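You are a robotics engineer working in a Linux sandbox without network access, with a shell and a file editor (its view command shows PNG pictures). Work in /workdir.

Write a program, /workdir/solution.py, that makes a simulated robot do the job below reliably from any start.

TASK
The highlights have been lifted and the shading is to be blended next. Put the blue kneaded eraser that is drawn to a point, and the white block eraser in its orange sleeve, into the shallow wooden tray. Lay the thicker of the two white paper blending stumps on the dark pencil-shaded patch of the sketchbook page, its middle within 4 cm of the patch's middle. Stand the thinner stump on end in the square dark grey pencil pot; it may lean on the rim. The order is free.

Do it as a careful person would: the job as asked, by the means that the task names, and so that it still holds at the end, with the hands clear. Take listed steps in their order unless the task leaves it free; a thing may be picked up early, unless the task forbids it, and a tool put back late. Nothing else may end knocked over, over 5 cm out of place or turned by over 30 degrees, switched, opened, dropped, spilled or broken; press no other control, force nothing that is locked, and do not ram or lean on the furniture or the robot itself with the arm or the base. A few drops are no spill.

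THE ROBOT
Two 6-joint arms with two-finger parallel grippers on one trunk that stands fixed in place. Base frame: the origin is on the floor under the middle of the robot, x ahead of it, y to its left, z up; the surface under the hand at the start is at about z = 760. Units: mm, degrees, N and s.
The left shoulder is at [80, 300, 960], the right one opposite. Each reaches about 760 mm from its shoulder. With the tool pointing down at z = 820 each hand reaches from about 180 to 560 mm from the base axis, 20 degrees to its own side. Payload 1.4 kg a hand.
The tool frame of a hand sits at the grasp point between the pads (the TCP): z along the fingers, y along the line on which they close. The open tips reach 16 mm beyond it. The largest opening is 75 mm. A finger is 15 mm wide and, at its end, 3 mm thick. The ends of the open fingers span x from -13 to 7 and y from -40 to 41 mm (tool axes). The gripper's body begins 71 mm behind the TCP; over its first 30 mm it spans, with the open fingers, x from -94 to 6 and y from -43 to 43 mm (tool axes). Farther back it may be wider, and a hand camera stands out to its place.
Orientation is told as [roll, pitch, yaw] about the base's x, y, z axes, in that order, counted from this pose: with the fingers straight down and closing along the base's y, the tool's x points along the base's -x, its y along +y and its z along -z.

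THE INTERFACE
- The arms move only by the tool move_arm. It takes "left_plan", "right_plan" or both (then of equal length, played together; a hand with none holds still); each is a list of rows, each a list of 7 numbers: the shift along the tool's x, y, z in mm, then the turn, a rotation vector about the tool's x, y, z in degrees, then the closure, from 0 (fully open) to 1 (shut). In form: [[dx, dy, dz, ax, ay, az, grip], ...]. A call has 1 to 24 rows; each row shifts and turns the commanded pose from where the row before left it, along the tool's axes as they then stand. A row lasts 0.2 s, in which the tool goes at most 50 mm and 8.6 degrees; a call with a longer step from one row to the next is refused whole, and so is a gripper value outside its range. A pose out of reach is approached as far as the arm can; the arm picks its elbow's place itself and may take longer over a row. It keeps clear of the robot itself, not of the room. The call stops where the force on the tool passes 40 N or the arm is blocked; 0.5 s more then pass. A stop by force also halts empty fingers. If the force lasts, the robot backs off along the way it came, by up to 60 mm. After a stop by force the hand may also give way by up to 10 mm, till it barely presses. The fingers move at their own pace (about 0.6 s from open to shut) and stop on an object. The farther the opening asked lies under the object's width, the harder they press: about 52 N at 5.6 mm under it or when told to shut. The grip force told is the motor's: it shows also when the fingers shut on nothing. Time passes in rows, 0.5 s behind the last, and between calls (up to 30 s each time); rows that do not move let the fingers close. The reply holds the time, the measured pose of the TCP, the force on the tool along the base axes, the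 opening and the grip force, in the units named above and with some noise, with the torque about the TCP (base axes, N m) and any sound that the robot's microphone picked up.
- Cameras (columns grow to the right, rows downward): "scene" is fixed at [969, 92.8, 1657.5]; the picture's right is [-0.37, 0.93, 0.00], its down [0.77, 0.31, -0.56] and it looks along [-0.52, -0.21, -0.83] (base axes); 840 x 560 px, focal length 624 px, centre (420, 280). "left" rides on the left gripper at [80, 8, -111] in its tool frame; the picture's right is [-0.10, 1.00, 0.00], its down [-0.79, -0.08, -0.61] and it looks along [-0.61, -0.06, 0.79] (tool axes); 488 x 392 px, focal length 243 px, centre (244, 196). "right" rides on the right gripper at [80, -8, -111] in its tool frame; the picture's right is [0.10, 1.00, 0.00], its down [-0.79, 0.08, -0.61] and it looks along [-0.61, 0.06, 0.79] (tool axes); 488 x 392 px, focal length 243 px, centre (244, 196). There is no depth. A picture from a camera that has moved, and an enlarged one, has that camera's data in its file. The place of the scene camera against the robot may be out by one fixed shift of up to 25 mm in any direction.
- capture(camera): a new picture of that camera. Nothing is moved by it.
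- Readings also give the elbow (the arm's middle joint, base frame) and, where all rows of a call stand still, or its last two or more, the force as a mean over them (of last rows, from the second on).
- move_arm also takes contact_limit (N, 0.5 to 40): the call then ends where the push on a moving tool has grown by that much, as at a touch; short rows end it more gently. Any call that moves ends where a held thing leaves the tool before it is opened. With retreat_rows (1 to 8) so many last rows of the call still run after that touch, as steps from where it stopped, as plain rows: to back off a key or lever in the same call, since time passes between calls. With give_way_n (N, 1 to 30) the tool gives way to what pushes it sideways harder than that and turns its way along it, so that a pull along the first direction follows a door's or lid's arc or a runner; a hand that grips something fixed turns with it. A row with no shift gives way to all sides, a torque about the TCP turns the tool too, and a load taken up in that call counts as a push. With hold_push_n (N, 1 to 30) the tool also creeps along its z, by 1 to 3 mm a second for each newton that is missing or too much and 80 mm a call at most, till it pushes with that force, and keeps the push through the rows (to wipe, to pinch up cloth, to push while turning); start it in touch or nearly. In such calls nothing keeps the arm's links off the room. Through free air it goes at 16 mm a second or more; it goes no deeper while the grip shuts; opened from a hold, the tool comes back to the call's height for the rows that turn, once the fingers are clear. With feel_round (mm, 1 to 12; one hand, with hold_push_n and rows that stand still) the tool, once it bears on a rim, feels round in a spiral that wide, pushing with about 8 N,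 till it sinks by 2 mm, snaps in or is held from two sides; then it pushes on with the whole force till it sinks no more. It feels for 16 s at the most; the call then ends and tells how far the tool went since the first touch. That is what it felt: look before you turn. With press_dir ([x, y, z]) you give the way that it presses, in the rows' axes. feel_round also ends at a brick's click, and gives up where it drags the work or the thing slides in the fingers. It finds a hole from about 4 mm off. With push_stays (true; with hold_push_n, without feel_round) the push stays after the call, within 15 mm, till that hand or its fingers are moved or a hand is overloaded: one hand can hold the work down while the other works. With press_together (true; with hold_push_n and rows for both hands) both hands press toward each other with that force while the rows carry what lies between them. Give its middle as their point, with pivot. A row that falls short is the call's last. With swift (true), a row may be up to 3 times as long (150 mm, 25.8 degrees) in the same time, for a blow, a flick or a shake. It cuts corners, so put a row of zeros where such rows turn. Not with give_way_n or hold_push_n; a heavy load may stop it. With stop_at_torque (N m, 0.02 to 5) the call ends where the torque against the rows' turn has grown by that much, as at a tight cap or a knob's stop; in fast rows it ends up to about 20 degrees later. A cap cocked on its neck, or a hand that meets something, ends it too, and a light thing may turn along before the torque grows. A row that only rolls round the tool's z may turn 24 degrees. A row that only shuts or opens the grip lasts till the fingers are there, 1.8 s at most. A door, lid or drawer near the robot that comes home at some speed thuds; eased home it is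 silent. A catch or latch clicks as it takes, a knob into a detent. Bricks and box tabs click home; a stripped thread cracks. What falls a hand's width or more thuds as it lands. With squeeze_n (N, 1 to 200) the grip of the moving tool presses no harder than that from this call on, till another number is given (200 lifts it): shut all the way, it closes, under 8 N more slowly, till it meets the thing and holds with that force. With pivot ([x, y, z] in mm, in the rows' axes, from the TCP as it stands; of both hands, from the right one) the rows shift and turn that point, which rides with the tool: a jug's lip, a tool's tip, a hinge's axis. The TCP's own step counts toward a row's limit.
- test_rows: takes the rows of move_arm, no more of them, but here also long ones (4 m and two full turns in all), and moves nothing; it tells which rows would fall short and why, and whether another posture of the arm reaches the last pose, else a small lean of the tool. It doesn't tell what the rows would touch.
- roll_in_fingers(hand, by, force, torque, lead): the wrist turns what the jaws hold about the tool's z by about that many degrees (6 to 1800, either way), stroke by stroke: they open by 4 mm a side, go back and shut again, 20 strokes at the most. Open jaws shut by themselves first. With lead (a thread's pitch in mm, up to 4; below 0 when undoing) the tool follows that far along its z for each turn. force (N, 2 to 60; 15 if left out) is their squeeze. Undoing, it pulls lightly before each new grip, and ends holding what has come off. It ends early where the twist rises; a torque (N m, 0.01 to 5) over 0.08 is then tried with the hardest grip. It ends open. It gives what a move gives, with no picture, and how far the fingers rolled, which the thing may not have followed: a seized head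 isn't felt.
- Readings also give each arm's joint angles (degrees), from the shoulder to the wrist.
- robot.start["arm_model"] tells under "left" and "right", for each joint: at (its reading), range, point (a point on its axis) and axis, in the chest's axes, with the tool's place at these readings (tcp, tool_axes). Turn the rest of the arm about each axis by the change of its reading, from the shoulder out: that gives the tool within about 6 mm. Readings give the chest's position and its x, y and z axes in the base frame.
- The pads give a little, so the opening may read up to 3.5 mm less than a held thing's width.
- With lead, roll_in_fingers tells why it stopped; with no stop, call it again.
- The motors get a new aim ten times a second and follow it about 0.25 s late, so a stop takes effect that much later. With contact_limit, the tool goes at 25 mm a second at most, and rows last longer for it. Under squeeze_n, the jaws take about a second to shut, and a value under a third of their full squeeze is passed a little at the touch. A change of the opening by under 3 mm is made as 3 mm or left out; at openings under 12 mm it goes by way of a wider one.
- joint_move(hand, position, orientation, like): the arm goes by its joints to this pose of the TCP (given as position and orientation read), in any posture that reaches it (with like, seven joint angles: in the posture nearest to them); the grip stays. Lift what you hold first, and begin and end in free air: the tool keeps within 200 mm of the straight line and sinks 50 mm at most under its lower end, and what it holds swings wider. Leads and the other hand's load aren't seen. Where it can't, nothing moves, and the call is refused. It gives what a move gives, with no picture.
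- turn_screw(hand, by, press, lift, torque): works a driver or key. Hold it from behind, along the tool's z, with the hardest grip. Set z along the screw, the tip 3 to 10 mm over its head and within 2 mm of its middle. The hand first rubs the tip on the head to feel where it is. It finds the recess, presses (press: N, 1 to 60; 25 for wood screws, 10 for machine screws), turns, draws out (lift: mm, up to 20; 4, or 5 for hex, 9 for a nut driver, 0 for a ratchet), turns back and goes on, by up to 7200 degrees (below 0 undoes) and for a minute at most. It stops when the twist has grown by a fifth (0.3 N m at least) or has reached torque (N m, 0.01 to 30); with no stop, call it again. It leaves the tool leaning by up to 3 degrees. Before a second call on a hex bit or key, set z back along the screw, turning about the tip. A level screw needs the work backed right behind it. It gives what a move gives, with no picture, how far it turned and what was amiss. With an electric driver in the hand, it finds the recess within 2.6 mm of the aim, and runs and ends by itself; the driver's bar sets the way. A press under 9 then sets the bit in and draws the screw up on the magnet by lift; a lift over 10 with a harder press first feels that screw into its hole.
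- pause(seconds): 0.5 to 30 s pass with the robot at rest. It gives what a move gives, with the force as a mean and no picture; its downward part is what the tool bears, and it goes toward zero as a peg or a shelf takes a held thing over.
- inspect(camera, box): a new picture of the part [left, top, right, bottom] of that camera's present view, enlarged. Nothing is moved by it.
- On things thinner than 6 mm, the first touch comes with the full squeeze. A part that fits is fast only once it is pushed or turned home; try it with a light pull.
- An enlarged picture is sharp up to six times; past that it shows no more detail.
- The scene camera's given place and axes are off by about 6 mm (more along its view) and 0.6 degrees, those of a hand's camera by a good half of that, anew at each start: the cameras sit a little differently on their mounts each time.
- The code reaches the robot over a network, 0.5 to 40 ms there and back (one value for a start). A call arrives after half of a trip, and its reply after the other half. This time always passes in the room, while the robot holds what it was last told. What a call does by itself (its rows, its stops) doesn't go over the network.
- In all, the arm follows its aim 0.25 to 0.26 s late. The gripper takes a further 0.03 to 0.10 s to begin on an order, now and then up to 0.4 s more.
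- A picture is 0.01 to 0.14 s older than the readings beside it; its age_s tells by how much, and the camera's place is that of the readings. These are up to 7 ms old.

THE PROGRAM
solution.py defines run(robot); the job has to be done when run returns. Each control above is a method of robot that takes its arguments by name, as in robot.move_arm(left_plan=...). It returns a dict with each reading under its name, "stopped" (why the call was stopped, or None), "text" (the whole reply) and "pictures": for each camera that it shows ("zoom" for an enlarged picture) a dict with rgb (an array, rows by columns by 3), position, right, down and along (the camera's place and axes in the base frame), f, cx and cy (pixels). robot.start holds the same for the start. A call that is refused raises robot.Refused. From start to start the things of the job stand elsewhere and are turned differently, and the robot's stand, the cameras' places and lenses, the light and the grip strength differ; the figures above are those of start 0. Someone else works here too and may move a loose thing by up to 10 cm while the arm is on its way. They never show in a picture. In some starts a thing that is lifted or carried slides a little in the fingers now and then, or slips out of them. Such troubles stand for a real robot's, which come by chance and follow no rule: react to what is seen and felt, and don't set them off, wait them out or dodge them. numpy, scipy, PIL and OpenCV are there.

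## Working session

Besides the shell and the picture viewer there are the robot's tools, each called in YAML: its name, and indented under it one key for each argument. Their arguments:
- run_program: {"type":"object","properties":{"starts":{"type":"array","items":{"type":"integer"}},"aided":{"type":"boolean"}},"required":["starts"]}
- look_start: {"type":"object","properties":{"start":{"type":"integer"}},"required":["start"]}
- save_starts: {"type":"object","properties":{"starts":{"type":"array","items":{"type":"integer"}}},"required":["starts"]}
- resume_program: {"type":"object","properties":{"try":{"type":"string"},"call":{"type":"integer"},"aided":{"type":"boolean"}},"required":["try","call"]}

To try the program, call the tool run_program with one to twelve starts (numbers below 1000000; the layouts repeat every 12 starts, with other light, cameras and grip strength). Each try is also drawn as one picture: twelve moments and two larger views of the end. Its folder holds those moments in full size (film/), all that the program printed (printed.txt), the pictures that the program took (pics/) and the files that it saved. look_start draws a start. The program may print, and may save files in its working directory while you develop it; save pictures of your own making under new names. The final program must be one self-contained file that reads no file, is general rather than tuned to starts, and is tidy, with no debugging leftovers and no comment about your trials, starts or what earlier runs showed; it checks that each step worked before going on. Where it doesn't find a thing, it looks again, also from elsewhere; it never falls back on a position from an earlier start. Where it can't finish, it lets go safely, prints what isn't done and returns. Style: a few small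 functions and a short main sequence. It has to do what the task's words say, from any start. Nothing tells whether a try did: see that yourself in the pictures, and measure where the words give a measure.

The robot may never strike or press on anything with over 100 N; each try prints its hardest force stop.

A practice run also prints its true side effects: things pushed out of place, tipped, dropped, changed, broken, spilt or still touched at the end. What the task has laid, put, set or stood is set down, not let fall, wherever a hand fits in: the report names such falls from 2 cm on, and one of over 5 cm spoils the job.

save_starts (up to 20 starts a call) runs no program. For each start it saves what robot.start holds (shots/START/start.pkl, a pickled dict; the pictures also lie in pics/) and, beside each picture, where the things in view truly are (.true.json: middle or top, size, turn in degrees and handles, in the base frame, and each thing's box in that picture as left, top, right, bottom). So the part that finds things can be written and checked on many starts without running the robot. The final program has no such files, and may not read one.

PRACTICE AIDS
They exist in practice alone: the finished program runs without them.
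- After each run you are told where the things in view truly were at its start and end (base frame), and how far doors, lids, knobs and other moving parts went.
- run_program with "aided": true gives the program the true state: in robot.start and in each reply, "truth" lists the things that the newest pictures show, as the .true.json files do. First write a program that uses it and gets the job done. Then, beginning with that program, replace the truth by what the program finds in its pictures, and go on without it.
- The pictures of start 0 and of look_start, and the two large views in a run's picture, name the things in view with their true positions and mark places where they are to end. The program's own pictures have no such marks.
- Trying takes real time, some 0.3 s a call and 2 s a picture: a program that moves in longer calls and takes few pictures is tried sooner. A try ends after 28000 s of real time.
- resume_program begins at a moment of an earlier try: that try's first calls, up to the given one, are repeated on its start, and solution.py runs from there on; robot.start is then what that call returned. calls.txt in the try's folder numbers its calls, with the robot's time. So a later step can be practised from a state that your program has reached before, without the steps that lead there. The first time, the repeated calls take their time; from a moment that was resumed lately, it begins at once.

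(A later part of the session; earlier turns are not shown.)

```bash
cd /workdir && wc -l parts/* && cat parts/a_head* parts/b_sight*
```

```text
   89 parts/a_head.py
  311 parts/b_sight.py
  100 parts/c_arm.py
  113 parts/d_plan.py
  135 parts/e_hand.py
  115 parts/f_desk.py
  190 parts/g_main.py
   20 parts/x_aided.py
    8 parts/x_collect.py
   59 parts/x_dev.py
   24 parts/x_fake.py
 1164 total
"""Tidy a drawing desk: both erasers into the tray, the thick blending stump onto
the shaded patch, the thin one upright into the pencil pot.

Things are found by fitting their known shapes to pictures: first in the scene
camera, then in the hand's camera as the hand comes near. Heights are found by
touch. Lengths are in mm and angles in degrees, in the base frame.
"""
from collections import namedtuple
from contextlib import suppress
from dataclasses import dataclass, replace
from itertools import product

import cv2
import numpy as np
from scipy.spatial import Delaunay
from scipy.spatial.transform import Rotation

TABLE = 760.0
FLOOR = TABLE + 3  # between the cloth and the page or the tray's bottom
DESK = np.array([500.0, 0.0, TABLE])  # the middle of what the arms can reach
UP = np.array([0.0, 0.0, 1.0])
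TOOL_DOWN = np.diag([-1.0, 1.0, -1.0])

# Length, width and height of the things of the job.
SIZES = {
    "kneaded eraser": (46, 25, 17),
    "block eraser": (58, 22, 13),
    "thick stump": (145, 12, 12),
    "thin stump": (130, 8, 8),
    "tray": (190, 110, 18),
    "pot": (78, 78, 98),
    "patch": (195, 70, 5),
    "headphones": (190, 190, 85),
}
GOALS = {"kneaded eraser": "tray", "block eraser": "tray", "thick stump": "patch", "thin stump": "pot"}


class Setback(Exception):
    """A step did not work; the job goes on from a fresh look."""


@dataclass
class Thing:
    name: str
    xy: np.ndarray
    yaw: float
    score: float = 0.0

    @property
    def size(self):
        return SIZES[self.name]

    @property
    def axis(self):
        return heading(self.yaw)

    def at(self, z):
        return np.append(self.xy, z)

    def local(self, points):
        """Offsets of points from the middle, along and across the thing."""
        return (np.asarray(points)[..., :2] - self.xy) @ turn(UP * self.yaw)[:2, :2]

    def corners(self, bottom, top):
        half = np.array(self.size[:2]) / 2
        return np.array([self.at(z) + turn(UP * self.yaw) @ [*half * signs, 0]
                         for z in (bottom, top) for signs in product((-1, 1), repeat=2)])


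def turn(vector):
    return Rotation.from_rotvec(vector, degrees=True).as_matrix()


def turn_vector(matrix):
    return Rotation.from_matrix(matrix).as_rotvec(degrees=True)


def heading(yaw):
    return np.array([np.cos(np.radians(yaw)), np.sin(np.radians(yaw)), 0.0])


def norm(vector):
    return np.linalg.norm(vector, axis=-1)


def dot(a, b):
    return np.sum(a * b, axis=-1)


# ---------------------------------------------------------------- reading pictures

Colour = namedtuple("Colour", "light red blue")  # logarithms of blue, of red / green and of blue / red


class View:
    """A picture whose colours can be read at points of the room."""

    def __init__(self, picture, tint):
        self.origin = np.array(picture["position"], "f4")
        right, down, along = (np.array(picture[key]) for key in ("right", "down", "along"))
        self.lens = np.column_stack([picture["f"] * right + picture["cx"] * along,
                                     picture["f"] * down + picture["cy"] * along, along]).astype("f4")
        rgb = cv2.GaussianBlur(picture["rgb"].astype("f4"), (0, 0), 1) / tint
        red, green, blue = cv2.split(np.log(rgb / np.percentile(rgb[..., 1], 90) + 0.025))
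        self.layers = np.array([blue, red - green, blue - red], "f4")
        self.layers[:, [0, -1], :] = self.layers[:, :, [0, -1]] = np.nan

    def pixels(self, points):
        rays = (points.astype("f4") - self.origin) @ self.lens
        return (rays[..., :2] / np.maximum(rays[..., 2:], 1)).astype("i4")

    def hide(self, corners):
        """Blank out a convex body and what lies behind it."""
        mask = cv2.fillConvexPoly(np.zeros(self.layers.shape[1:], "u1"), cv2.convexHull(self.pixels(corners)), 1)
        self.layers[:, cv2.dilate(mask, np.ones((7, 7))) > 0] = np.nan

    def colours(self, points):
        _, rows, columns = self.layers.shape
        column, row = np.moveaxis(self.pixels(points), -1, 0)
        index = row.clip(0, rows - 1) * columns + column.clip(0, columns - 1)
        return Colour(*self.layers.reshape(3, -1).take(index, 1))

    def prober(self, middles, axis, rounded):
        """A reader of colours at offsets (along, across, up) from each of the middles.

        For a rounded thing, across is taken square to the line of sight.
        """
        side = np.cross(self.origin - middles if rounded else UP, axis).reshape(-1, 1, 3)
        side, middles = (side / norm(side)[..., None]).astype("f4"), middles[:, None].astype("f4")

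        def probe(*offsets):
            along, across, up = (np.float32(o).reshape(-1, 1) for o in np.broadcast_arrays(*offsets))
            return self.colours(middles + np.float32(along * axis + up * UP) + across * side)

        return probe


def tint_of(picture):
    """The colour that white paper has in this light."""
    rgb = cv2.blur(picture["rgb"], (5, 5)).reshape(-1, 3).astype("f4")
    rgb = rgb[(rgb.min(1) > 0.6 * rgb.max(1)) & (rgb.max(1) < 250)]
    white = np.median(rgb[rgb.min(1) >= np.percentile(rgb.min(1), 85)], 0)
    return white / white[1]


def ramp(value, none, full):
    """Evidence that grows from 0 to 1 as the value goes from `none` to `full`."""
    return np.clip((value - none) / (full - none), 0, 1)


def within(value, low, high, soft):
    return ramp(np.minimum(value - low, high - value), -soft, soft)


def share(evidence, parts=1):
    """The mean of evidence, multiplied over its parts. What is out of sight counts for a little over half."""
    evidence = np.where(np.isnan(evidence), 0.65, evidence)
    return evidence.reshape(len(evidence), parts, -1).mean(-1).prod(-1)


def grey(colour):
    return within(colour.red, -0.15, 0.22, 0.05) * within(colour.blue, -0.55, 0.25, 0.1)


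def pale(colour):
    return grey(colour) * ramp(colour.light, -1.8, -1.4) * ramp(colour.red + colour.blue, 0.14, 0.06)


def dark(colour):
    return within(colour.red, -0.2, 0.3, 0.05) * within(colour.blue, -0.85, 0.3, 0.1) * ramp(colour.light, -0.4, -0.8)


def teal(colour):
    return within(colour.red, -0.42, -0.14, 0.04) * within(colour.blue, 0.07, 0.55, 0.04)


def wood(colour, glare=0.0):
    return within(colour.red, 0.16 - glare / 3, 0.48, 0.04) * within(colour.blue, -1.15, glare - 0.42, 0.08)


def lime(colour):
    return ramp(colour.red, 0, -0.1) * ramp(colour.blue, -0.5, -0.8)


def cloth(colour):
    return ramp(colour.blue, -1.0, -1.2)


# ---------------------------------------------------------------- how the things look

def oval(length, width, count=20):
    angles = np.linspace(0, 2 * np.pi, count, endpoint=False) - np.pi / 4
    return length / 2 * np.cos(angles), width / 2 * np.sin(angles)


def frame(length, width, count=24):
    along, across = oval(2, 2, count)
    reach = np.maximum(abs(along), abs(across))
    return length / 2 * along / reach, width / 2 * across / reach


def ridge(probe, along, width, up):
    """Evidence of a pale rod: shaded at its sides, and of another tint than what lies beside it."""
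    core, evidence, shaded = probe(along, 0, up), 1, 0
    for side in (-1, 1):
        flank, rim, beside = (probe(along, side * (width / 2 + out), up) for out in (-2, 1, 3.5))
        tint = core.blue - beside.blue
        tinted = ramp(tint * np.sign(np.nansum(np.sign(tint), -1, keepdims=True)), 0.01, 0.045)
        lighter = ramp(core.light - rim.light, 0.03, 0.15)
        evidence = evidence * grey(flank) * (0.7 * np.maximum(lighter, tinted) + 0.3 * np.minimum(lighter, tinted))
        shaded = np.maximum(shaded, ramp(core.light - rim.light, 0.08, 0.22))
    return evidence * shaded * pale(core)


def stump_likeness(probe, length, width, height):
    """A pale rod that ends in darker tips."""
    ends = np.repeat([-1, 1], 2)
    shaft = ridge(probe, np.linspace(-1, 1, 14) * (length / 2 - 1.6 * width), width, height / 2)
    beyond = ridge(probe, ends * (length / 2 + np.tile([4, 10], 2)), width, height / 2)
    tips, necks = (probe(ends * (length / 2 - np.tile(inward, 2)), 0, height / 2) for inward in ((4, 7), (24, 30)))
    return (share(shaft, 2) * (0.6 + 0.4 * share(1 - beyond))
            * (0.6 + 0.4 * share(grey(tips) * ramp(necks.light - tips.light, 0.05, 0.3))))


def kneaded_likeness(probe, length, width, height):
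    """A teal drop whose point lies along its axis."""
    def drop(out):
        along, across = oval(length + out, width + out)
        return probe(along, across * (1 - 0.7 * along / (length + out)), height / 2)

    inside = drop(-11)
    strength = share(within(inside.red, -0.38, -0.19, 0.03))
    return share(teal(inside), 4) * share(1 - teal(drop(10)), 4) * (0.6 + 0.4 * strength)


def block_likeness(probe, length, width, height):
    """A white end, a redder sleeve with light lettering, and a white strip at the other end."""
    end = probe(np.tile([12, 25], 4), np.repeat([-7.5, -3, 3, 7.5], 2), height)
    around = probe(np.tile([17, 34], 4), [-17, -8, -14, -3, 14, 3, 17, 8], height)
    along = np.linspace(-21, 4, 7)
    sleeve, letters = probe(np.tile(along, 2), np.repeat([-7.5, 7.5], 7), height), probe(along, 0, height)
    redder = ramp(sleeve.red - end.red.mean(-1, keepdims=True), 0.04, 0.12) * ramp(sleeve.red, 0.75, 0.65)
    lettering = ramp(letters.light.mean(-1) - sleeve.light.reshape(-1, 2, 7).mean(-1).max(-1), 0.03, 0.13)
    strip = grey(probe(-27.5, [-7, 0, 7], height))
    return (share(pale(end)) ** 2 * share(redder, 2) * (0.5 + 0.5 * share(lettering)) * (0.7 + 0.3 * share(strip))
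            * (0.4 + 0.6 * share(ramp(end.light - around.light, 0.05, 0.4))))


def tray_likeness(probe, length, width, height):
    """Wood that ends on all four sides, with no cloth showing inside."""
    def ring(out):
        return probe(*frame(length + out, width + out, 32), height)

    rim = np.nan_to_num(np.fmax(wood(ring(-6), 0.1), wood(ring(-20), 0.1)), nan=0.9)
    outside = np.nan_to_num(1 - wood(ring(15)), nan=0.8)
    inside = np.nan_to_num(1 - cloth(ring(-42)), nan=1)
    return np.sqrt(share(rim * outside * inside, 4) * share(np.fmax(wood(ring(-42), 0.2), wood(ring(-80), 0.2))))


def pot_likeness(probe, length, width, height):
    """A dark grey box with a darker hollow, among things of other colours."""
    rim, hollow = probe(*frame(length - 3, width - 3), height), probe(*frame(length - 16, width - 16), height)
    base = probe(*frame(length - 10, width - 10), 4)
    outside = sum(share(1 - dark(probe(*frame(length + 14, width + 14), up))) for up in (0, height))
    return (share(dark(rim)) * share(dark(base)) * share(dark(hollow))
            * share(ramp(rim.light - hollow.light, 0.03, 0.15)) * np.minimum(1, np.sqrt(outside)))


def patch_likeness(probe, length, width, height):
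    """A dark half oval on the light page, whose straight side, on its left, is the page's edge."""
    angles = np.radians(np.linspace(8, 172, 21))
    inside, outside = (probe((length / 2 + out) * np.cos(angles),
                             width / 2 - np.minimum((width + 10 + out) * np.sin(angles), width + out), height)
                       for out in (-7, 6))
    along = np.linspace(-0.4, 0.4, 9) * length
    straight, edge = probe(along, width / 2 - 7, height), probe(along, width / 2 + 7, height)
    return (share(grey(inside) * pale(outside) * ramp(outside.light - inside.light, 0.1, 0.4), 3)
            * share(grey(straight)) * (0.4 + 0.6 * share(1 - grey(edge))))


def headphones_likeness(probe, length, width, height):
    along, across = np.meshgrid(*[np.linspace(-55, 55, 9)] * 2)
    return ramp(np.nan_to_num(lime(probe(along, across, height / 2))).mean(-1), 0, 0.3)


def cream_rod(probe, along):
    """Evidence of the thin stump in the air, where the cloth's glow tints it."""
    core = probe(along, 0, 0)
    evidence = within(core.red, 0.03, 0.26, 0.04) * within(core.blue, -0.55, 0, 0.05)
    for side in (-1, 1):
        flank, beside = probe(along, 2 * side, 0), probe(along, 7 * side, 0)
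        contrast = np.maximum((core.light - beside.light) / 3, abs(core.blue - beside.blue))
        evidence = evidence * ramp(core.light - flank.light, 0.5, 0.25) * ramp(contrast, 0.04, 0.12)
    return evidence


def foot_likeness(probe):
    shaft = np.linspace(8, 74, 12)
    return (share(cream_rod(probe, shaft), 3) * share(ramp(probe(shaft, 0, 0).light, -2.4, -0.6))
            * (0.2 + 0.8 * share(1 - cream_rod(probe, [0, -4, -8, -12]))))


def stump_middle(probe, length, width, height):
    core, ring = probe(0, 0, height / 2), probe(*oval(width + 3, width + 3, 8), height / 2)
    return pale(core) * ramp(core.light - ring.light, 0.08, 0.16)


# For each thing: its likeness, the least score that counts, a quick test for its middle,
# the step of the search, and the turn after which it looks the same.
Look = namedtuple("Look", "likeness least sieve spacing period")
LOOKS = {
    "kneaded eraser": Look(kneaded_likeness, 0.6, lambda probe, *size: teal(probe(0, 0, 8)), 3, 360),
    "block eraser": Look(block_likeness, 0.55, lambda probe, *size: pale(probe(*oval(36, 36), 13)), 3.5, 360),
    "thick stump": Look(stump_likeness, 0.45, stump_middle, 3, 180),
    "thin stump": Look(stump_likeness, 0.5, stump_middle, 2.5, 180),
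    "tray": Look(tray_likeness, 0.53, lambda probe, *size: wood(probe(*oval(80, 80), 4), 0.2), 7, 180),
    "pot": Look(pot_likeness, 0.45, lambda probe, *size: dark(probe(0, 0, 50)), 6, 90),
    "patch": Look(patch_likeness, 0.42, lambda probe, *size: grey(probe(*oval(50, 50), 5)), 9, 360),
    "headphones": Look(headphones_likeness, 0.4, lambda probe, *size: lime(probe(*oval(70, 70), 40)), 16, 1),
}


def square(middle, reach, spacing):
    offsets = np.arange(-int(reach / spacing), int(reach / spacing) + 1) * spacing
    return middle + np.stack(np.meshgrid(offsets, offsets, 0), -1).reshape(-1, 3)


def table_outline(view):
    """The outline round the table's cloth, drawn out to the far side, where the picture may end early."""
    points = square(DESK, 800, 4)
    side = int(np.sqrt(len(points)))
    seen = np.nan_to_num(cloth(view.colours(points))).reshape(side, side) > 0.5
    seen = cv2.morphologyEx(cv2.medianBlur(seen.astype("u1"), 3), cv2.MORPH_OPEN, np.ones((7, 7)))
    points = points[cv2.dilate(seen, np.ones((5, 5))).ravel() > 0, :2]
    return Delaunay(cv2.convexHull(np.vstack([points, points + [400, 0]]).astype("f4"))[:, 0])


def best_fits(view, name, middles, yaws):
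    scores = np.array([LOOKS[name].likeness(view.prober(middles, heading(yaw), "stump" in name), *SIZES[name]) for yaw in yaws])
    return scores.max(0), yaws[scores.argmax(0)]


def find(view, name, middle, reach, count=1, outline=None, yaw=None):
    """The places near a point on a level surface that look most like the thing, the best first."""
    _, _, sieve, spacing, period = LOOKS[name]
    length, width, height = SIZES[name]
    turn_step = min(15, 208 * spacing / length)
    middles = square(middle, reach, spacing)
    if outline is not None:
        middles = middles[outline.find_simplex(middles[:, :2]) >= 0]
    middles = middles[(sieve(view.prober(middles, heading(0), False), *SIZES[name]) > 0.3).any(-1)]
    if not len(middles):
        return []
    yaws = np.arange(0, period, turn_step) if yaw is None else yaw + np.arange(-4, 5) * min(turn_step, 5)
    scores, yaws = best_fits(view, name, middles, yaws)
    found = []
    for _ in range(count + 2):
        best = scores.argmax()
        near = square(middles[best], max(8, 1.5 * spacing), spacing / 4)
        fine, fine_yaws = best_fits(view, name, near, yaws[best] + np.linspace(-1, 1, 9) * turn_step)
        top = fine >= 0.97 * fine.max()
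        found.append(Thing(name, near[top, :2].mean(0), fine_yaws[top].mean(), fine.max()))
        scores[(abs(found[-1].local(middles)) < [length / 2 + 20, width / 2 + 8]).all(-1)] = 0
    return sorted(found, key=lambda thing: -thing.score)[:count]


def sight(view, thing, floor, reach, lenience=1.0, yaw=None):
    """The thing as a view shows it near where it is thought to be, or None."""
    for seen in find(view, thing.name, thing.at(floor), reach, yaw=yaw):
        period = LOOKS[thing.name].period
        if seen.score > LOOKS[thing.name].least * lenience:
            return replace(seen, yaw=thing.yaw + (seen.yaw - thing.yaw + period / 2) % period - period / 2)
    return None


def foot_error(view, foot, axis):
    """How far, across the line of sight, a held stump's lower end is from where it is reckoned to be."""
    line = (foot - view.origin) / norm(foot - view.origin)
    feet = square(foot, 60, 2)
    scores = np.max([foot_likeness(view.prober(feet, turn(line * tilt) @ axis, True)) for tilt in range(-28, 29, 4)], 0)
    scores = scores * (1 - 0.5 * (norm(feet - foot) / 70) ** 2)
    if scores.max() < 0.3:
        return None
    error = feet[(scores > 0.9 * scores.max()) & (norm(feet - feet[scores.argmax()]) < 15)].mean(0) - foot
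    return error - dot(error, line) * line


def pot_is_filled(view, pot):
    """Whether a piece of a stump shows in the pot's mouth."""
    spots = square(pot.at(TABLE + pot.size[2]), 50, 1.5)
    spots = spots[abs(pot.local(spots)).max(-1) < pot.size[0] / 2 - 9]

    def piece(probe):
        core = probe([-4, 0, 4], 0, 0)
        sides = [probe([-4, 0, 4], across, 0) for across in (-8, 8)]
        return share(grey(core) * ramp(core.light - np.maximum(sides[0].light, sides[1].light), 0.3, 0.6))

    return max(piece(view.prober(spots, heading(yaw), True)).max() for yaw in range(0, 180, 15)) > 0.8
```

```bash
cd /workdir && cat parts/c_arm* parts/d_plan*
```

```text
# ---------------------------------------------------------------- the arm's geometry

ARM_FOOT = np.array([60.0, 300.0, 960.0])  # of the left arm; the right one mirrors it
SHOULDER, UPPER_ARM, FOREARM, WRIST = 20.0, 263.9, 252.3, 73.9
FOREARM_KINK = 13.8
TCP_FROM_WRIST = np.array([44.0, 0.0, 166.5])
JOINT_LOW = np.array([-110.0, -60.0, 28.0, -88.0, 2.0, -118.0])
JOINT_HIGH = np.array([110.0, 118.0, 165.0, 88.0, 178.0, 118.0])
TRUNK_FRONT, TRUNK_TOP = 145.0, 860.0
MIRROR = {"left": np.array([1, 1, 1]), "right": np.array([1, -1, 1])}
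FINGERTIP = np.array([-2.0, 0.0, 16.0])


def joints_for(side, position, axes):
    """The six joint angles for tool poses (arrays of them, too); NaN out of reach."""
    x, z = axes[..., 0] * MIRROR[side], axes[..., 2] * MIRROR[side]
    wrist = (position - axes @ TCP_FROM_WRIST) * MIRROR[side] - ARM_FOOT
    radius = norm(wrist[..., :2])
    out = wrist * [1, 1, 0] / radius[..., None]
    swing = np.arcsin(np.clip(dot(z, np.cross(UP, out)), -1, 1))
    pitch = np.arctan2(dot(z, out), z[..., 2]) % (2 * np.pi)
    hinge = np.sin(pitch)[..., None] * UP - np.cos(pitch)[..., None] * out
    roll = np.arctan2(dot(x, np.cross(z, hinge)), -dot(x, hinge))
    r, h = radius - SHOULDER - WRIST * np.sin(pitch), wrist[..., 2] - WRIST * np.cos(pitch)
    cosine = (r * r + h * h - UPPER_ARM**2 - FOREARM**2) / (2 * UPPER_ARM * FOREARM)
    bend = np.arccos(np.where(abs(cosine) <= 1, cosine, np.nan))
    lift = np.arctan2(r, h) - np.arctan2(FOREARM * np.sin(bend), UPPER_ARM + FOREARM * np.cos(bend))
    angles = [-np.arctan2(out[..., 1], out[..., 0]), lift, bend, pitch - lift - bend, swing, roll]
    return np.degrees(np.stack(angles, -1)) + [0, 0, FOREARM_KINK, -FOREARM_KINK, 90, 0]


def pose_for(side, joints):
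    """The tool's position and axes at six joint angles."""
    out = heading(-joints[0])
    slopes = np.radians(np.cumsum(joints[1:4]) - [0, FOREARM_KINK, 0])
    upper, fore, link = (np.sin(s) * out + np.cos(s) * UP for s in slopes)
    hinge = np.cross(link, np.cross(UP, out))
    z = turn(hinge * (joints[4] - 90)) @ link
    x = turn(-z * joints[5]) @ -hinge
    wrist = ARM_FOOT + SHOULDER * out + UPPER_ARM * upper + FOREARM * fore + WRIST * link
    x, z, wrist = x * MIRROR[side], z * MIRROR[side], wrist * MIRROR[side]
    axes = np.column_stack([x, np.cross(z, x), z])
    return wrist + axes @ TCP_FROM_WRIST, axes


def joint_room(side, position, axes):
    """Degrees left to the nearest joint limit, where 1.5 mm of reach count as one; negative where there are none."""
    joints = joints_for(side, position, axes)
    span, longest = ((UPPER_ARM + FOREARM) * np.cos(np.radians(elbow - FOREARM_KINK) / 2)
                     for elbow in (joints[..., 2], JOINT_LOW[2]))
    room = np.minimum(joints - JOINT_LOW, JOINT_HIGH - joints).min(-1)
    return np.nan_to_num(np.minimum(room, (longest - span) / 1.5), nan=-99)


def hull(gap):
    """Points on the outside of the hand in tool axes: (fingers, everything behind them)."""
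    fingers = [(x, s * (gap / 2 + 3 + 0.25 * (16 - z)), z)
               for z, back in ((16, -9), (0, -25), (-16, -42), (-33, -60))
               for x in np.linspace(back, 5, 3) for s in (-1, 1)]
    wide = max(45, gap / 2 + 25)
    body = list(product(np.linspace(-94, 6, 5), (-wide, 0, wide), (-52, -90)))
    wrist = list(product((-76, -44, -12), (-32, 32), (-125, -165, -200)))
    camera = list(product((45, 70, 96), (-20, 20), (-110, -135)))
    return np.array(fingers), np.array(body + wrist + camera, float)


def silhouette(gap):
    """The corners, in tool axes, of what the hand hides from its own camera: two fingers and the body."""
    finger = ((5, 16, 2), (-9, 16, 2), (5, -30, 13), (-60, -33, 8), (5, -52, 24), (-90, -52, 24))
    fingers = [[(x, side * (gap / 2 + out), z) for x, z, thickness in finger for out in (0, thickness)] for side in (-1, 1)]
    return [np.array(part) for part in (*fingers, list(product((-94, 6), (-50, 50), (-55, -100))))]


def distance_to(thing, points):
    """How far points lie from a thing; of the tray only the rim counts."""
    beyond = abs(thing.local(points)) - np.array(thing.size[:2]) / 2
    aside = norm(np.maximum(beyond, 0)) + np.minimum(beyond.max(-1), 0)
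    aside = abs(aside) if thing.name == "tray" else aside
    above = points[..., 2] - TABLE - thing.size[2]
    return np.hypot(np.maximum(aside, 0), np.maximum(above, 0)) + np.minimum(np.maximum(aside, above), 0)


def crowding(room):
    """A cost for the room, in mm, that is left to the nearest obstacle."""
    return 3 * np.clip(1 - room / 30, 0, 1) ** 2


def strain(side, position, axes, gap, obstacles):
    """A cost for tool poses that grows near joint limits, obstacles and the trunk."""
    fingers, body = (position[..., None, :] + part @ np.swapaxes(axes, -1, -2) for part in hull(gap))
    off_trunk = np.maximum(body[..., 0] - TRUNK_FRONT, body[..., 2] - TRUNK_TOP)
    room = np.minimum(body[..., 2] - TABLE - 15, off_trunk - 10).min(-1)
    for thing in obstacles:
        room = np.minimum(room, distance_to(thing, body).min(-1))
        room = np.minimum(room, distance_to(thing, fingers).min(-1) + 6)
    slack = joint_room(side, position, axes)
    cost = crowding(room) + 2 * np.clip(1 - slack / 20, 0, 1) ** 2
    return np.where((room > 4) & (slack > 3), cost, np.inf)


# ---------------------------------------------------------------- choosing how to grip and set down

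GRIP_SHIFTS = {"kneaded eraser": (-4,), "block eraser": (0, -10, 10),
               "thick stump": (0, -20, 20, -35, 35, -45, 45), "thin stump": (0, -20, 20, -42, 42)}
SPARE_GAP = 24.0  # the fingers come down this much wider than the thing
LOOK_HEIGHT = 105.0
CARRY_HEIGHT = 50.0
POT_APPROACH = 150.0  # the stump's foot starts this far above the pot's floor


@dataclass
class Grip:
    """A way to take a lying thing from above, closing across it."""
    side: str
    shift: float  # of the fingertips along the thing, from its middle
    flip: float   # 0: the camera is on the side that the thing's axis points to; 180: opposite
    lean: float   # along the thing, fingertips away from the camera
    roll: float   # about the thing

    def pose(self, thing, floor):
        """The tool's pose with the lower fingertip on the floor under the thing."""
        axes = (turn(UP * (thing.yaw + self.flip + 180)) @ turn([self.roll, 0, 0])
                @ turn([0, -self.lean, 0]) @ TOOL_DOWN)
        half_gap = (thing.size[1] + SPARE_GAP) / 2
        tips = thing.at(floor + 7 * abs(axes[2, 0]) + half_gap * abs(axes[2, 1])) + self.shift * thing.axis
        return tips - axes @ FINGERTIP, axes

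    def look_pose(self, thing):
        """A pose above, from which the hand's camera sees the whole thing."""
        position, axes = replace(self, shift=self.shift / 3).pose(thing, FLOOR)
        back = -axes[:, 2] if self.lean > 0 else UP
        return position + LOOK_HEIGHT * back, axes


def held_at(position, axes, thing, floor):
    """A lying thing's middle and axes, told in the frame of the tool that grips it."""
    return (thing.at(floor + thing.size[2] / 2) - position) @ axes, axes.T @ turn(UP * thing.yaw)


def lying_places(thing, spots, obstacles):
    """Middles, axes and costs for a thing that lies at one of the spots (xy, yaw, cost)."""
    xy, yaws, costs = map(np.array, zip(*spots))
    middles = np.column_stack([xy, np.full(len(xy), FLOOR + thing.size[2] / 2)])
    frames = turn(np.outer(yaws, UP))
    points = middles[:, None] + np.linspace(-0.5, 0.5, 7)[:, None] * thing.size[0] * frames[:, None, :, 0]
    return middles, frames, costs + sum(crowding(distance_to(other, points).min(-1)) for other in obstacles)


def goal_places(thing, goal, obstacles):
    """Places on the patch's middle or in either half of the tray, best along it."""
    alongs, askew = ((0,), 2.0) if goal.name == "patch" else ((-38, 38), 0.3)
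    return lying_places(thing, [(goal.xy + along * goal.axis[:2], goal.yaw + spin, askew * np.sin(np.radians(spin)) ** 2)
                                for along, spin in product(alongs, range(0, 360, 15))], obstacles)


def standing_places(thing, pot, eye):
    """Places for a stump on either end in the pot, leaning a little, and not seen end on by the scene camera."""
    line = (eye - pot.at(TABLE + 100)) / norm(eye - pot.at(TABLE + 100))
    places = []
    for way, (tilt, cost) in product(range(0, 360, 45), ((9, 0.0), (16, 0.8))):
        lean = turn(heading(pot.yaw + way + 90) * tilt)
        cost += 1.5 * ramp(norm(np.cross(line, lean @ UP)), 0.4, 0.1)
        foot = pot.at(FLOOR + 4) + 3 * heading(pot.yaw + way)
        places += [(foot + lean @ UP * thing.size[0] / 2, lean @ turn(UP * spin) @ turn([0, end, 0]), cost)
                   for end, spin in product((90, -90), range(0, 360, 15))]
    return tuple(map(np.array, zip(*places)))


def best_place(side, held, places, rise, obstacles, like=None):
    """The cheapest tool pose that puts the held thing in one of the places: (cost, position, axes)."""
    middles, frames, costs = places
    axes = frames @ held[1].T
    positions = middles - axes @ held[0]
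    able = joint_room(side, positions, axes) > 3
    if able.any():
        positions, axes = positions[able], axes[able]
        costs = (costs[able] + strain(side, positions, axes, 30, obstacles)
                 + 0.5 * strain(side, positions + rise * UP, axes, 30, obstacles))
        if like is not None:
            costs += norm(turn_vector(like.T @ axes)) / 300
        best = np.argmin(costs)
        if np.isfinite(costs[best]):
            return costs[best], positions[best], axes[best]
    return np.inf, None, None


def choose_grip(thing, places, rise, obstacles, failed=(), anywhere=False):
    """The grip, of either hand, that best serves taking the thing and setting it down: (cost, grip).

    Grips like those that have failed cost more. With `anywhere`, the thing counts as lying wherever it is easy to take.
    """
    leans = (0, 10, -10, 20, 30, 40) + ((-18, -25) if thing.name == "thin stump" else ())
    gap = thing.size[1] + SPARE_GAP
    ranked = []
    for values in product(MIRROR, GRIP_SHIFTS[thing.name], (0, 180), leans, (0, -6, 6, -12, 12)):
        grip = Grip(*values)
        cost = (grip.lean / 30) ** 2 + (grip.roll / 7) ** 2 + (grip.shift / 45) ** 2
        cost += 0.5 * sum((other.side, other.flip, other.lean) == (grip.side, grip.flip, grip.lean) for other in failed)
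        if not anywhere:
            position, axes = grip.pose(thing, FLOOR)
            stations = np.array([position, position + CARRY_HEIGHT * UP, grip.look_pose(thing)[0]])
            cost += strain(grip.side, stations, axes[None], gap, obstacles) @ [1, 0.25, 0.25]
        ranked.append((cost, grip))
    best_cost, best = np.inf, None
    for cost, grip in sorted(ranked, key=lambda entry: entry[0]):
        if cost >= best_cost:
            break
        cost += best_place(grip.side, held_at(*grip.pose(thing, FLOOR), thing, FLOOR), places, rise, obstacles)[0]
        if cost < best_cost:
            best_cost, best = cost, grip
    return best_cost, best
```

```bash
cd /workdir && cat parts/e_hand* parts/f_desk*
```

```text
# ---------------------------------------------------------------- moving a hand

OPEN_GAP = 75.0
FRICTION_LAG = np.array([0.12, 0.6, 0.25, 0.25, 0.15, 0.2])  # degrees that each joint trails its aim
TOUCH_RANGE = 32.0  # how far from the reckoned height a surface may be felt
PARK_JOINTS = np.array([-66.0, 20.0, 80.0, 70.0, 90.0, 0.0])

Load = namedtuple("Load", "held points source")  # how a thing sits in the hand, and the pose that took it


class Hand:
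    """One arm. Its joints are soft, so it keeps the commanded pose (aim) beside the one it reads."""

    def __init__(self, robot, side, tint):
        self.robot, self.side, self.tint = robot, side, tint
        self.closure = 0.0
        self.load = None
        self.note(robot.start)
        self.aim = self.position, self.axes

    def note(self, reply):
        self.position = np.array(reply[f"{self.side}_position"])
        angles = reply[f"{self.side}_orientation"]
        self.axes = Rotation.from_euler("xyz", angles, degrees=True).as_matrix() @ TOOL_DOWN
        self.joints = np.delete(reply[f"{self.side}_joint angles"], 2)
        self.gap = reply[f"{self.side}_finger_gap"]

    def view(self):
        view = View(self.robot.capture(camera=self.side)["pictures"][self.side], self.tint)
        for part in silhouette(self.gap):
            view.hide(self.position + part @ self.axes.T)
        return view

    def play(self, rows, **options):
        for first in range(0, len(rows), 24):
            plan = [[*map(float, row), self.closure] for row in rows[first:first + 24]]
            try:
                reply = self.robot.move_arm(**{f"{self.side}_plan": plan}, **options)
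            except self.robot.Refused as refusal:
                reply = {**self.robot.pause(seconds=0.5), "stopped": str(refusal)}
            self.note(reply)
            if reply["stopped"] or (self.load and self.gap < 2):
                self.aim = self.position, self.axes
                raise Setback(reply["stopped"] or "it slipped from the fingers")

    def follow(self, poses, stride=30.0):
        """Go through the poses in straight lines, by at most `stride` mm a row."""
        rows = []
        for position, axes in poses:
            shift, spin = position - self.aim[0], turn_vector(self.aim[1].T @ axes)
            count = int(max(1, np.ceil(norm(shift) / stride), np.ceil(norm(spin) / 8)))
            rows += [[*shift @ self.aim[1] @ turn(spin * i / count) / count, *spin / count] for i in range(count)]
            self.aim = position, axes
        self.play(rows)

    def set_gap(self, gap, **options):
        self.closure = float(np.clip(1 - gap / OPEN_GAP, 0, 1))
        self.play([np.zeros(6)] * 4, **options)

    def travel(self, position, axes, obstacles=()):
        """Swing to a pose by the joints, high when empty and low over the table when laden."""
        start, goal = self.joints, joints_for(self.side, position, axes)
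        if np.isnan(goal).any():
            raise Setback("a pose is out of reach")
        points = np.vstack([*hull(self.gap), *(self.load.points if self.load else ())])
        lowest = TABLE + (40 if self.load else 150)
        margins = [(other, 45 if other.size[2] > 50 else 20) for other in obstacles]
        poses = []
        for joints in np.linspace(start, goal, 2 + int(abs(goal - start).max() / 4)):
            for _ in range(90):
                pose = pose_for(self.side, joints)
                placed = pose[0] + points @ pose[1].T
                if placed[:, 2].min() > lowest and all(distance_to(o, placed).min() > margin for o, margin in margins):
                    break
                joints[1] -= 0.5
            poses.append(pose)
        self.follow(poses + [(position, axes)], 45.0)

    def reach(self, position, axes, stride=10.0):
        """Go to a pose close by, leading each joint by what its friction holds it back."""
        goal, lead = joints_for(self.side, position, axes), joints_for(self.side, *self.aim) - self.joints
        if np.isnan(goal).any():
            raise Setback("a pose is out of reach")
        way = np.sign(goal - self.joints) * (abs(goal - self.joints) > 0.1)
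        lead = np.nan_to_num(lead)
        lead = np.where(way == 0, lead, way * np.maximum(way * lead, FRICTION_LAG))
        self.follow([pose_for(self.side, goal + lead)], stride)

    def lower_to(self, position, axes):
        """Come down to a pose in free air, the last bit in a move of its own."""
        if self.position[2] > position[2] + 15 or norm((position - self.position)[:2]) > 4:
            self.reach(position + 8 * UP, axes)
        self.reach(position, axes)

    def touch_down(self, position, axes):
        """Sink towards a pose, and past it if need be, till the hand stops following; then stop pressing."""
        heights = [self.position[2]]
        while len(heights) < 3 or heights[-3] - heights[-1] > 1.5:
            if heights[-1] < position[2] - TOUCH_RANGE:
                raise Setback("the hand felt nothing under it")
            self.reach(np.append(position[:2], heights[-1] - 3.5), axes)
            heights.append(self.position[2])
        lead = np.nan_to_num(joints_for(self.side, *self.aim) - self.joints)
        self.follow([pose_for(self.side, self.joints + np.clip(lead, -FRICTION_LAG, FRICTION_LAG))])
        if heights[-1] > position[2] + TOUCH_RANGE:
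            raise Setback("the hand met something on its way down")

    def rise(self, height):
        """Go straight up as far as the arm can, and from there on back towards the robot as well."""
        inward = -heading(-self.joints[0]) * MIRROR[self.side]
        for slant in (0.0, 0.3, 0.6, 1.0):
            position = self.position + height * (UP + slant * inward)
            if joint_room(self.side, position, self.axes) > -2:
                break
        self.reach(position, self.axes)

    def let_go(self):
        """Open slowly, so that nothing is flicked or rolled, and lift the hand clear."""
        self.load, gap = None, self.gap
        self.set_gap(gap + 8)
        self.set_gap(max(gap, 6) + 21)
        self.rise(110)

    def set_down(self, position, axes, obstacles):
        self.travel(position + CARRY_HEIGHT * UP, axes, obstacles)
        self.lower_to(position + 28 * UP, axes)
        self.touch_down(position, axes)
        self.let_go()

    def park(self):
        self.closure = 0.0
        if abs(self.joints - PARK_JOINTS).max() > 8:
            self.travel(*pose_for(self.side, PARK_JOINTS))


# ---------------------------------------------------------------- keeping track of the desk

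LOOKOUT_JOINTS = [np.array([swing, 12.0, 100.0, 55.0, 90.0, 0.0]) for swing in (-5, 25, 55)]


class Desk:
    """Where the things are, in the frame in which the hands move."""

    def __init__(self, robot):
        self.robot = robot
        self.tint = tint_of(robot.start["pictures"]["scene"])
        self.hands = {side: Hand(robot, side, self.tint) for side in MIRROR}
        self.things, self.view, self.outline = {}, None, None
        self.laid, self.arrived = set(), set()  # let go at its goal; seen there
        self.doubted = []  # sightings that a closer look did not bear out
        self.tried = {name: [] for name in GOALS}  # grips that have not brought a thing to its goal
        self.shift, self.shifts = np.zeros(2), []  # how far the scene camera is out

    def obstacles(self, name):
        return [thing for thing in self.things.values() if thing.name not in (name, "patch")]

    def overview(self):
        """The scene camera's picture, put together from four enlarged quarters."""
        rows, columns = np.array(self.robot.start["pictures"]["scene"]["rgb"].shape[:2]) // 2
        tiles = [[self.robot.inspect(camera="scene", box=[int(edge) for edge in (left, top, left + columns, top + rows)])
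                  ["pictures"]["zoom"] for left in (0, columns)] for top in (0, rows)]
        rgb = np.vstack([np.hstack([tile["rgb"] for tile in row]) for row in tiles])
        return View({**tiles[0][0], "rgb": rgb, "position": tiles[0][0]["position"] + np.append(self.shift, 0)}, self.tint)

    def reframe(self, shift):
        for thing in self.things.values():
            thing.xy = thing.xy + shift - self.shift
        self.shift = shift

    def settle(self):
        """Go back from what the last posture saw to what all postures agree on."""
        if self.shifts:
            self.reframe(np.median(self.shifts, 0))

    def locate(self, view, name, middle=DESK, reach=400):
        """The best sighting of a thing anywhere on the table, or None."""
        found = find(view, name, np.append(middle[:2], FLOOR), reach, 3, self.outline)
        twin = self.things.get("thick stump") if name == "thin stump" else None
        for thing in found:
            thing.score *= 0.65 ** sum(other.name == name and norm(other.xy - thing.xy) < 30 for other in self.doubted)
        found = [thing for thing in found if thing.score > LOOKS[name].least
                 and not (twin and (abs(twin.local(thing.xy)) < [60, 18]).all())]
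        return max(found, key=lambda thing: thing.score, default=None)

    def at_goal(self, thing):
        goal = self.things.get(GOALS[thing.name])
        if goal is None or goal.name == "pot":
            return False
        if goal.name == "patch":
            return norm(thing.xy - goal.xy) < 28
        return (abs(goal.local(thing.xy)) < np.array(goal.size[:2]) / 2 - 12).all()

    def survey(self):
        """With the arms out of the way, find every thing and see which have arrived."""
        for hand in self.hands.values():
            with suppress(Setback):
                hand.park()
        self.settle()
        self.view = view = self.overview()
        self.outline = table_outline(view)
        for name in ("headphones", "tray", "patch", "pot"):
            if seen := self.locate(view, name):
                self.things[name] = seen
        pot = self.things.get("pot")
        filled = pot is not None and pot_is_filled(view, pot)
        if pot:
            view.hide(pot.corners(TABLE, TABLE + pot.size[2]))
        for name, goal in GOALS.items():
            self.things.pop(name, None)
            seen = None
            if name in self.laid and goal != "pot":
                seen = sight(view, replace(self.things[goal], name=name), FLOOR, 70, lenience=0.6)
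            if not (seen and self.at_goal(seen)) and not (goal == "pot" and filled and name in self.laid):
                seen = self.locate(view, name)
            if seen:
                self.things[name] = seen
        self.arrived = {name for name, goal in GOALS.items()
                        if (self.at_goal(self.things[name]) if name in self.things else goal == "pot" and filled)}

    def is_done(self, name):
        """What fell into its place is laid again, unless it is out of the fingers' way in the pot."""
        return name in self.arrived and (name in self.laid or GOALS[name] == "pot")

    def search(self, name):
        """Look over the table with the hands' cameras for a thing that the scene camera does not show."""
        for hand in self.hands.values():
            for joints in LOOKOUT_JOINTS:
                hand.travel(*pose_for(hand.side, joints))
                if seen := self.locate(hand.view(), name, hand.position, 300):
                    self.things[name] = seen
                    return
            hand.park()
        raise Setback(f"the {name} is nowhere to be seen")

    def check(self, hand, name):
        """Look at a thing with a hand's camera; returns the camera's place if the thing is where it was thought."""
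        known, view = self.things[name], hand.view()
        seen = sight(view, known, FLOOR, 40) or sight(view, known, FLOOR, 130)
        if seen is None:
            self.doubted.append(known)
            raise Setback(f"the {name} is not where it was")
        offset = seen.xy - known.xy
        in_place = norm(offset) < (35 if self.shifts else 50) and abs(seen.yaw - known.yaw) < 25
        if in_place:
            self.reframe(self.shift + offset)
            self.shifts.append(self.shift)
        self.things[name] = seen
        return view.origin if in_place else None
```

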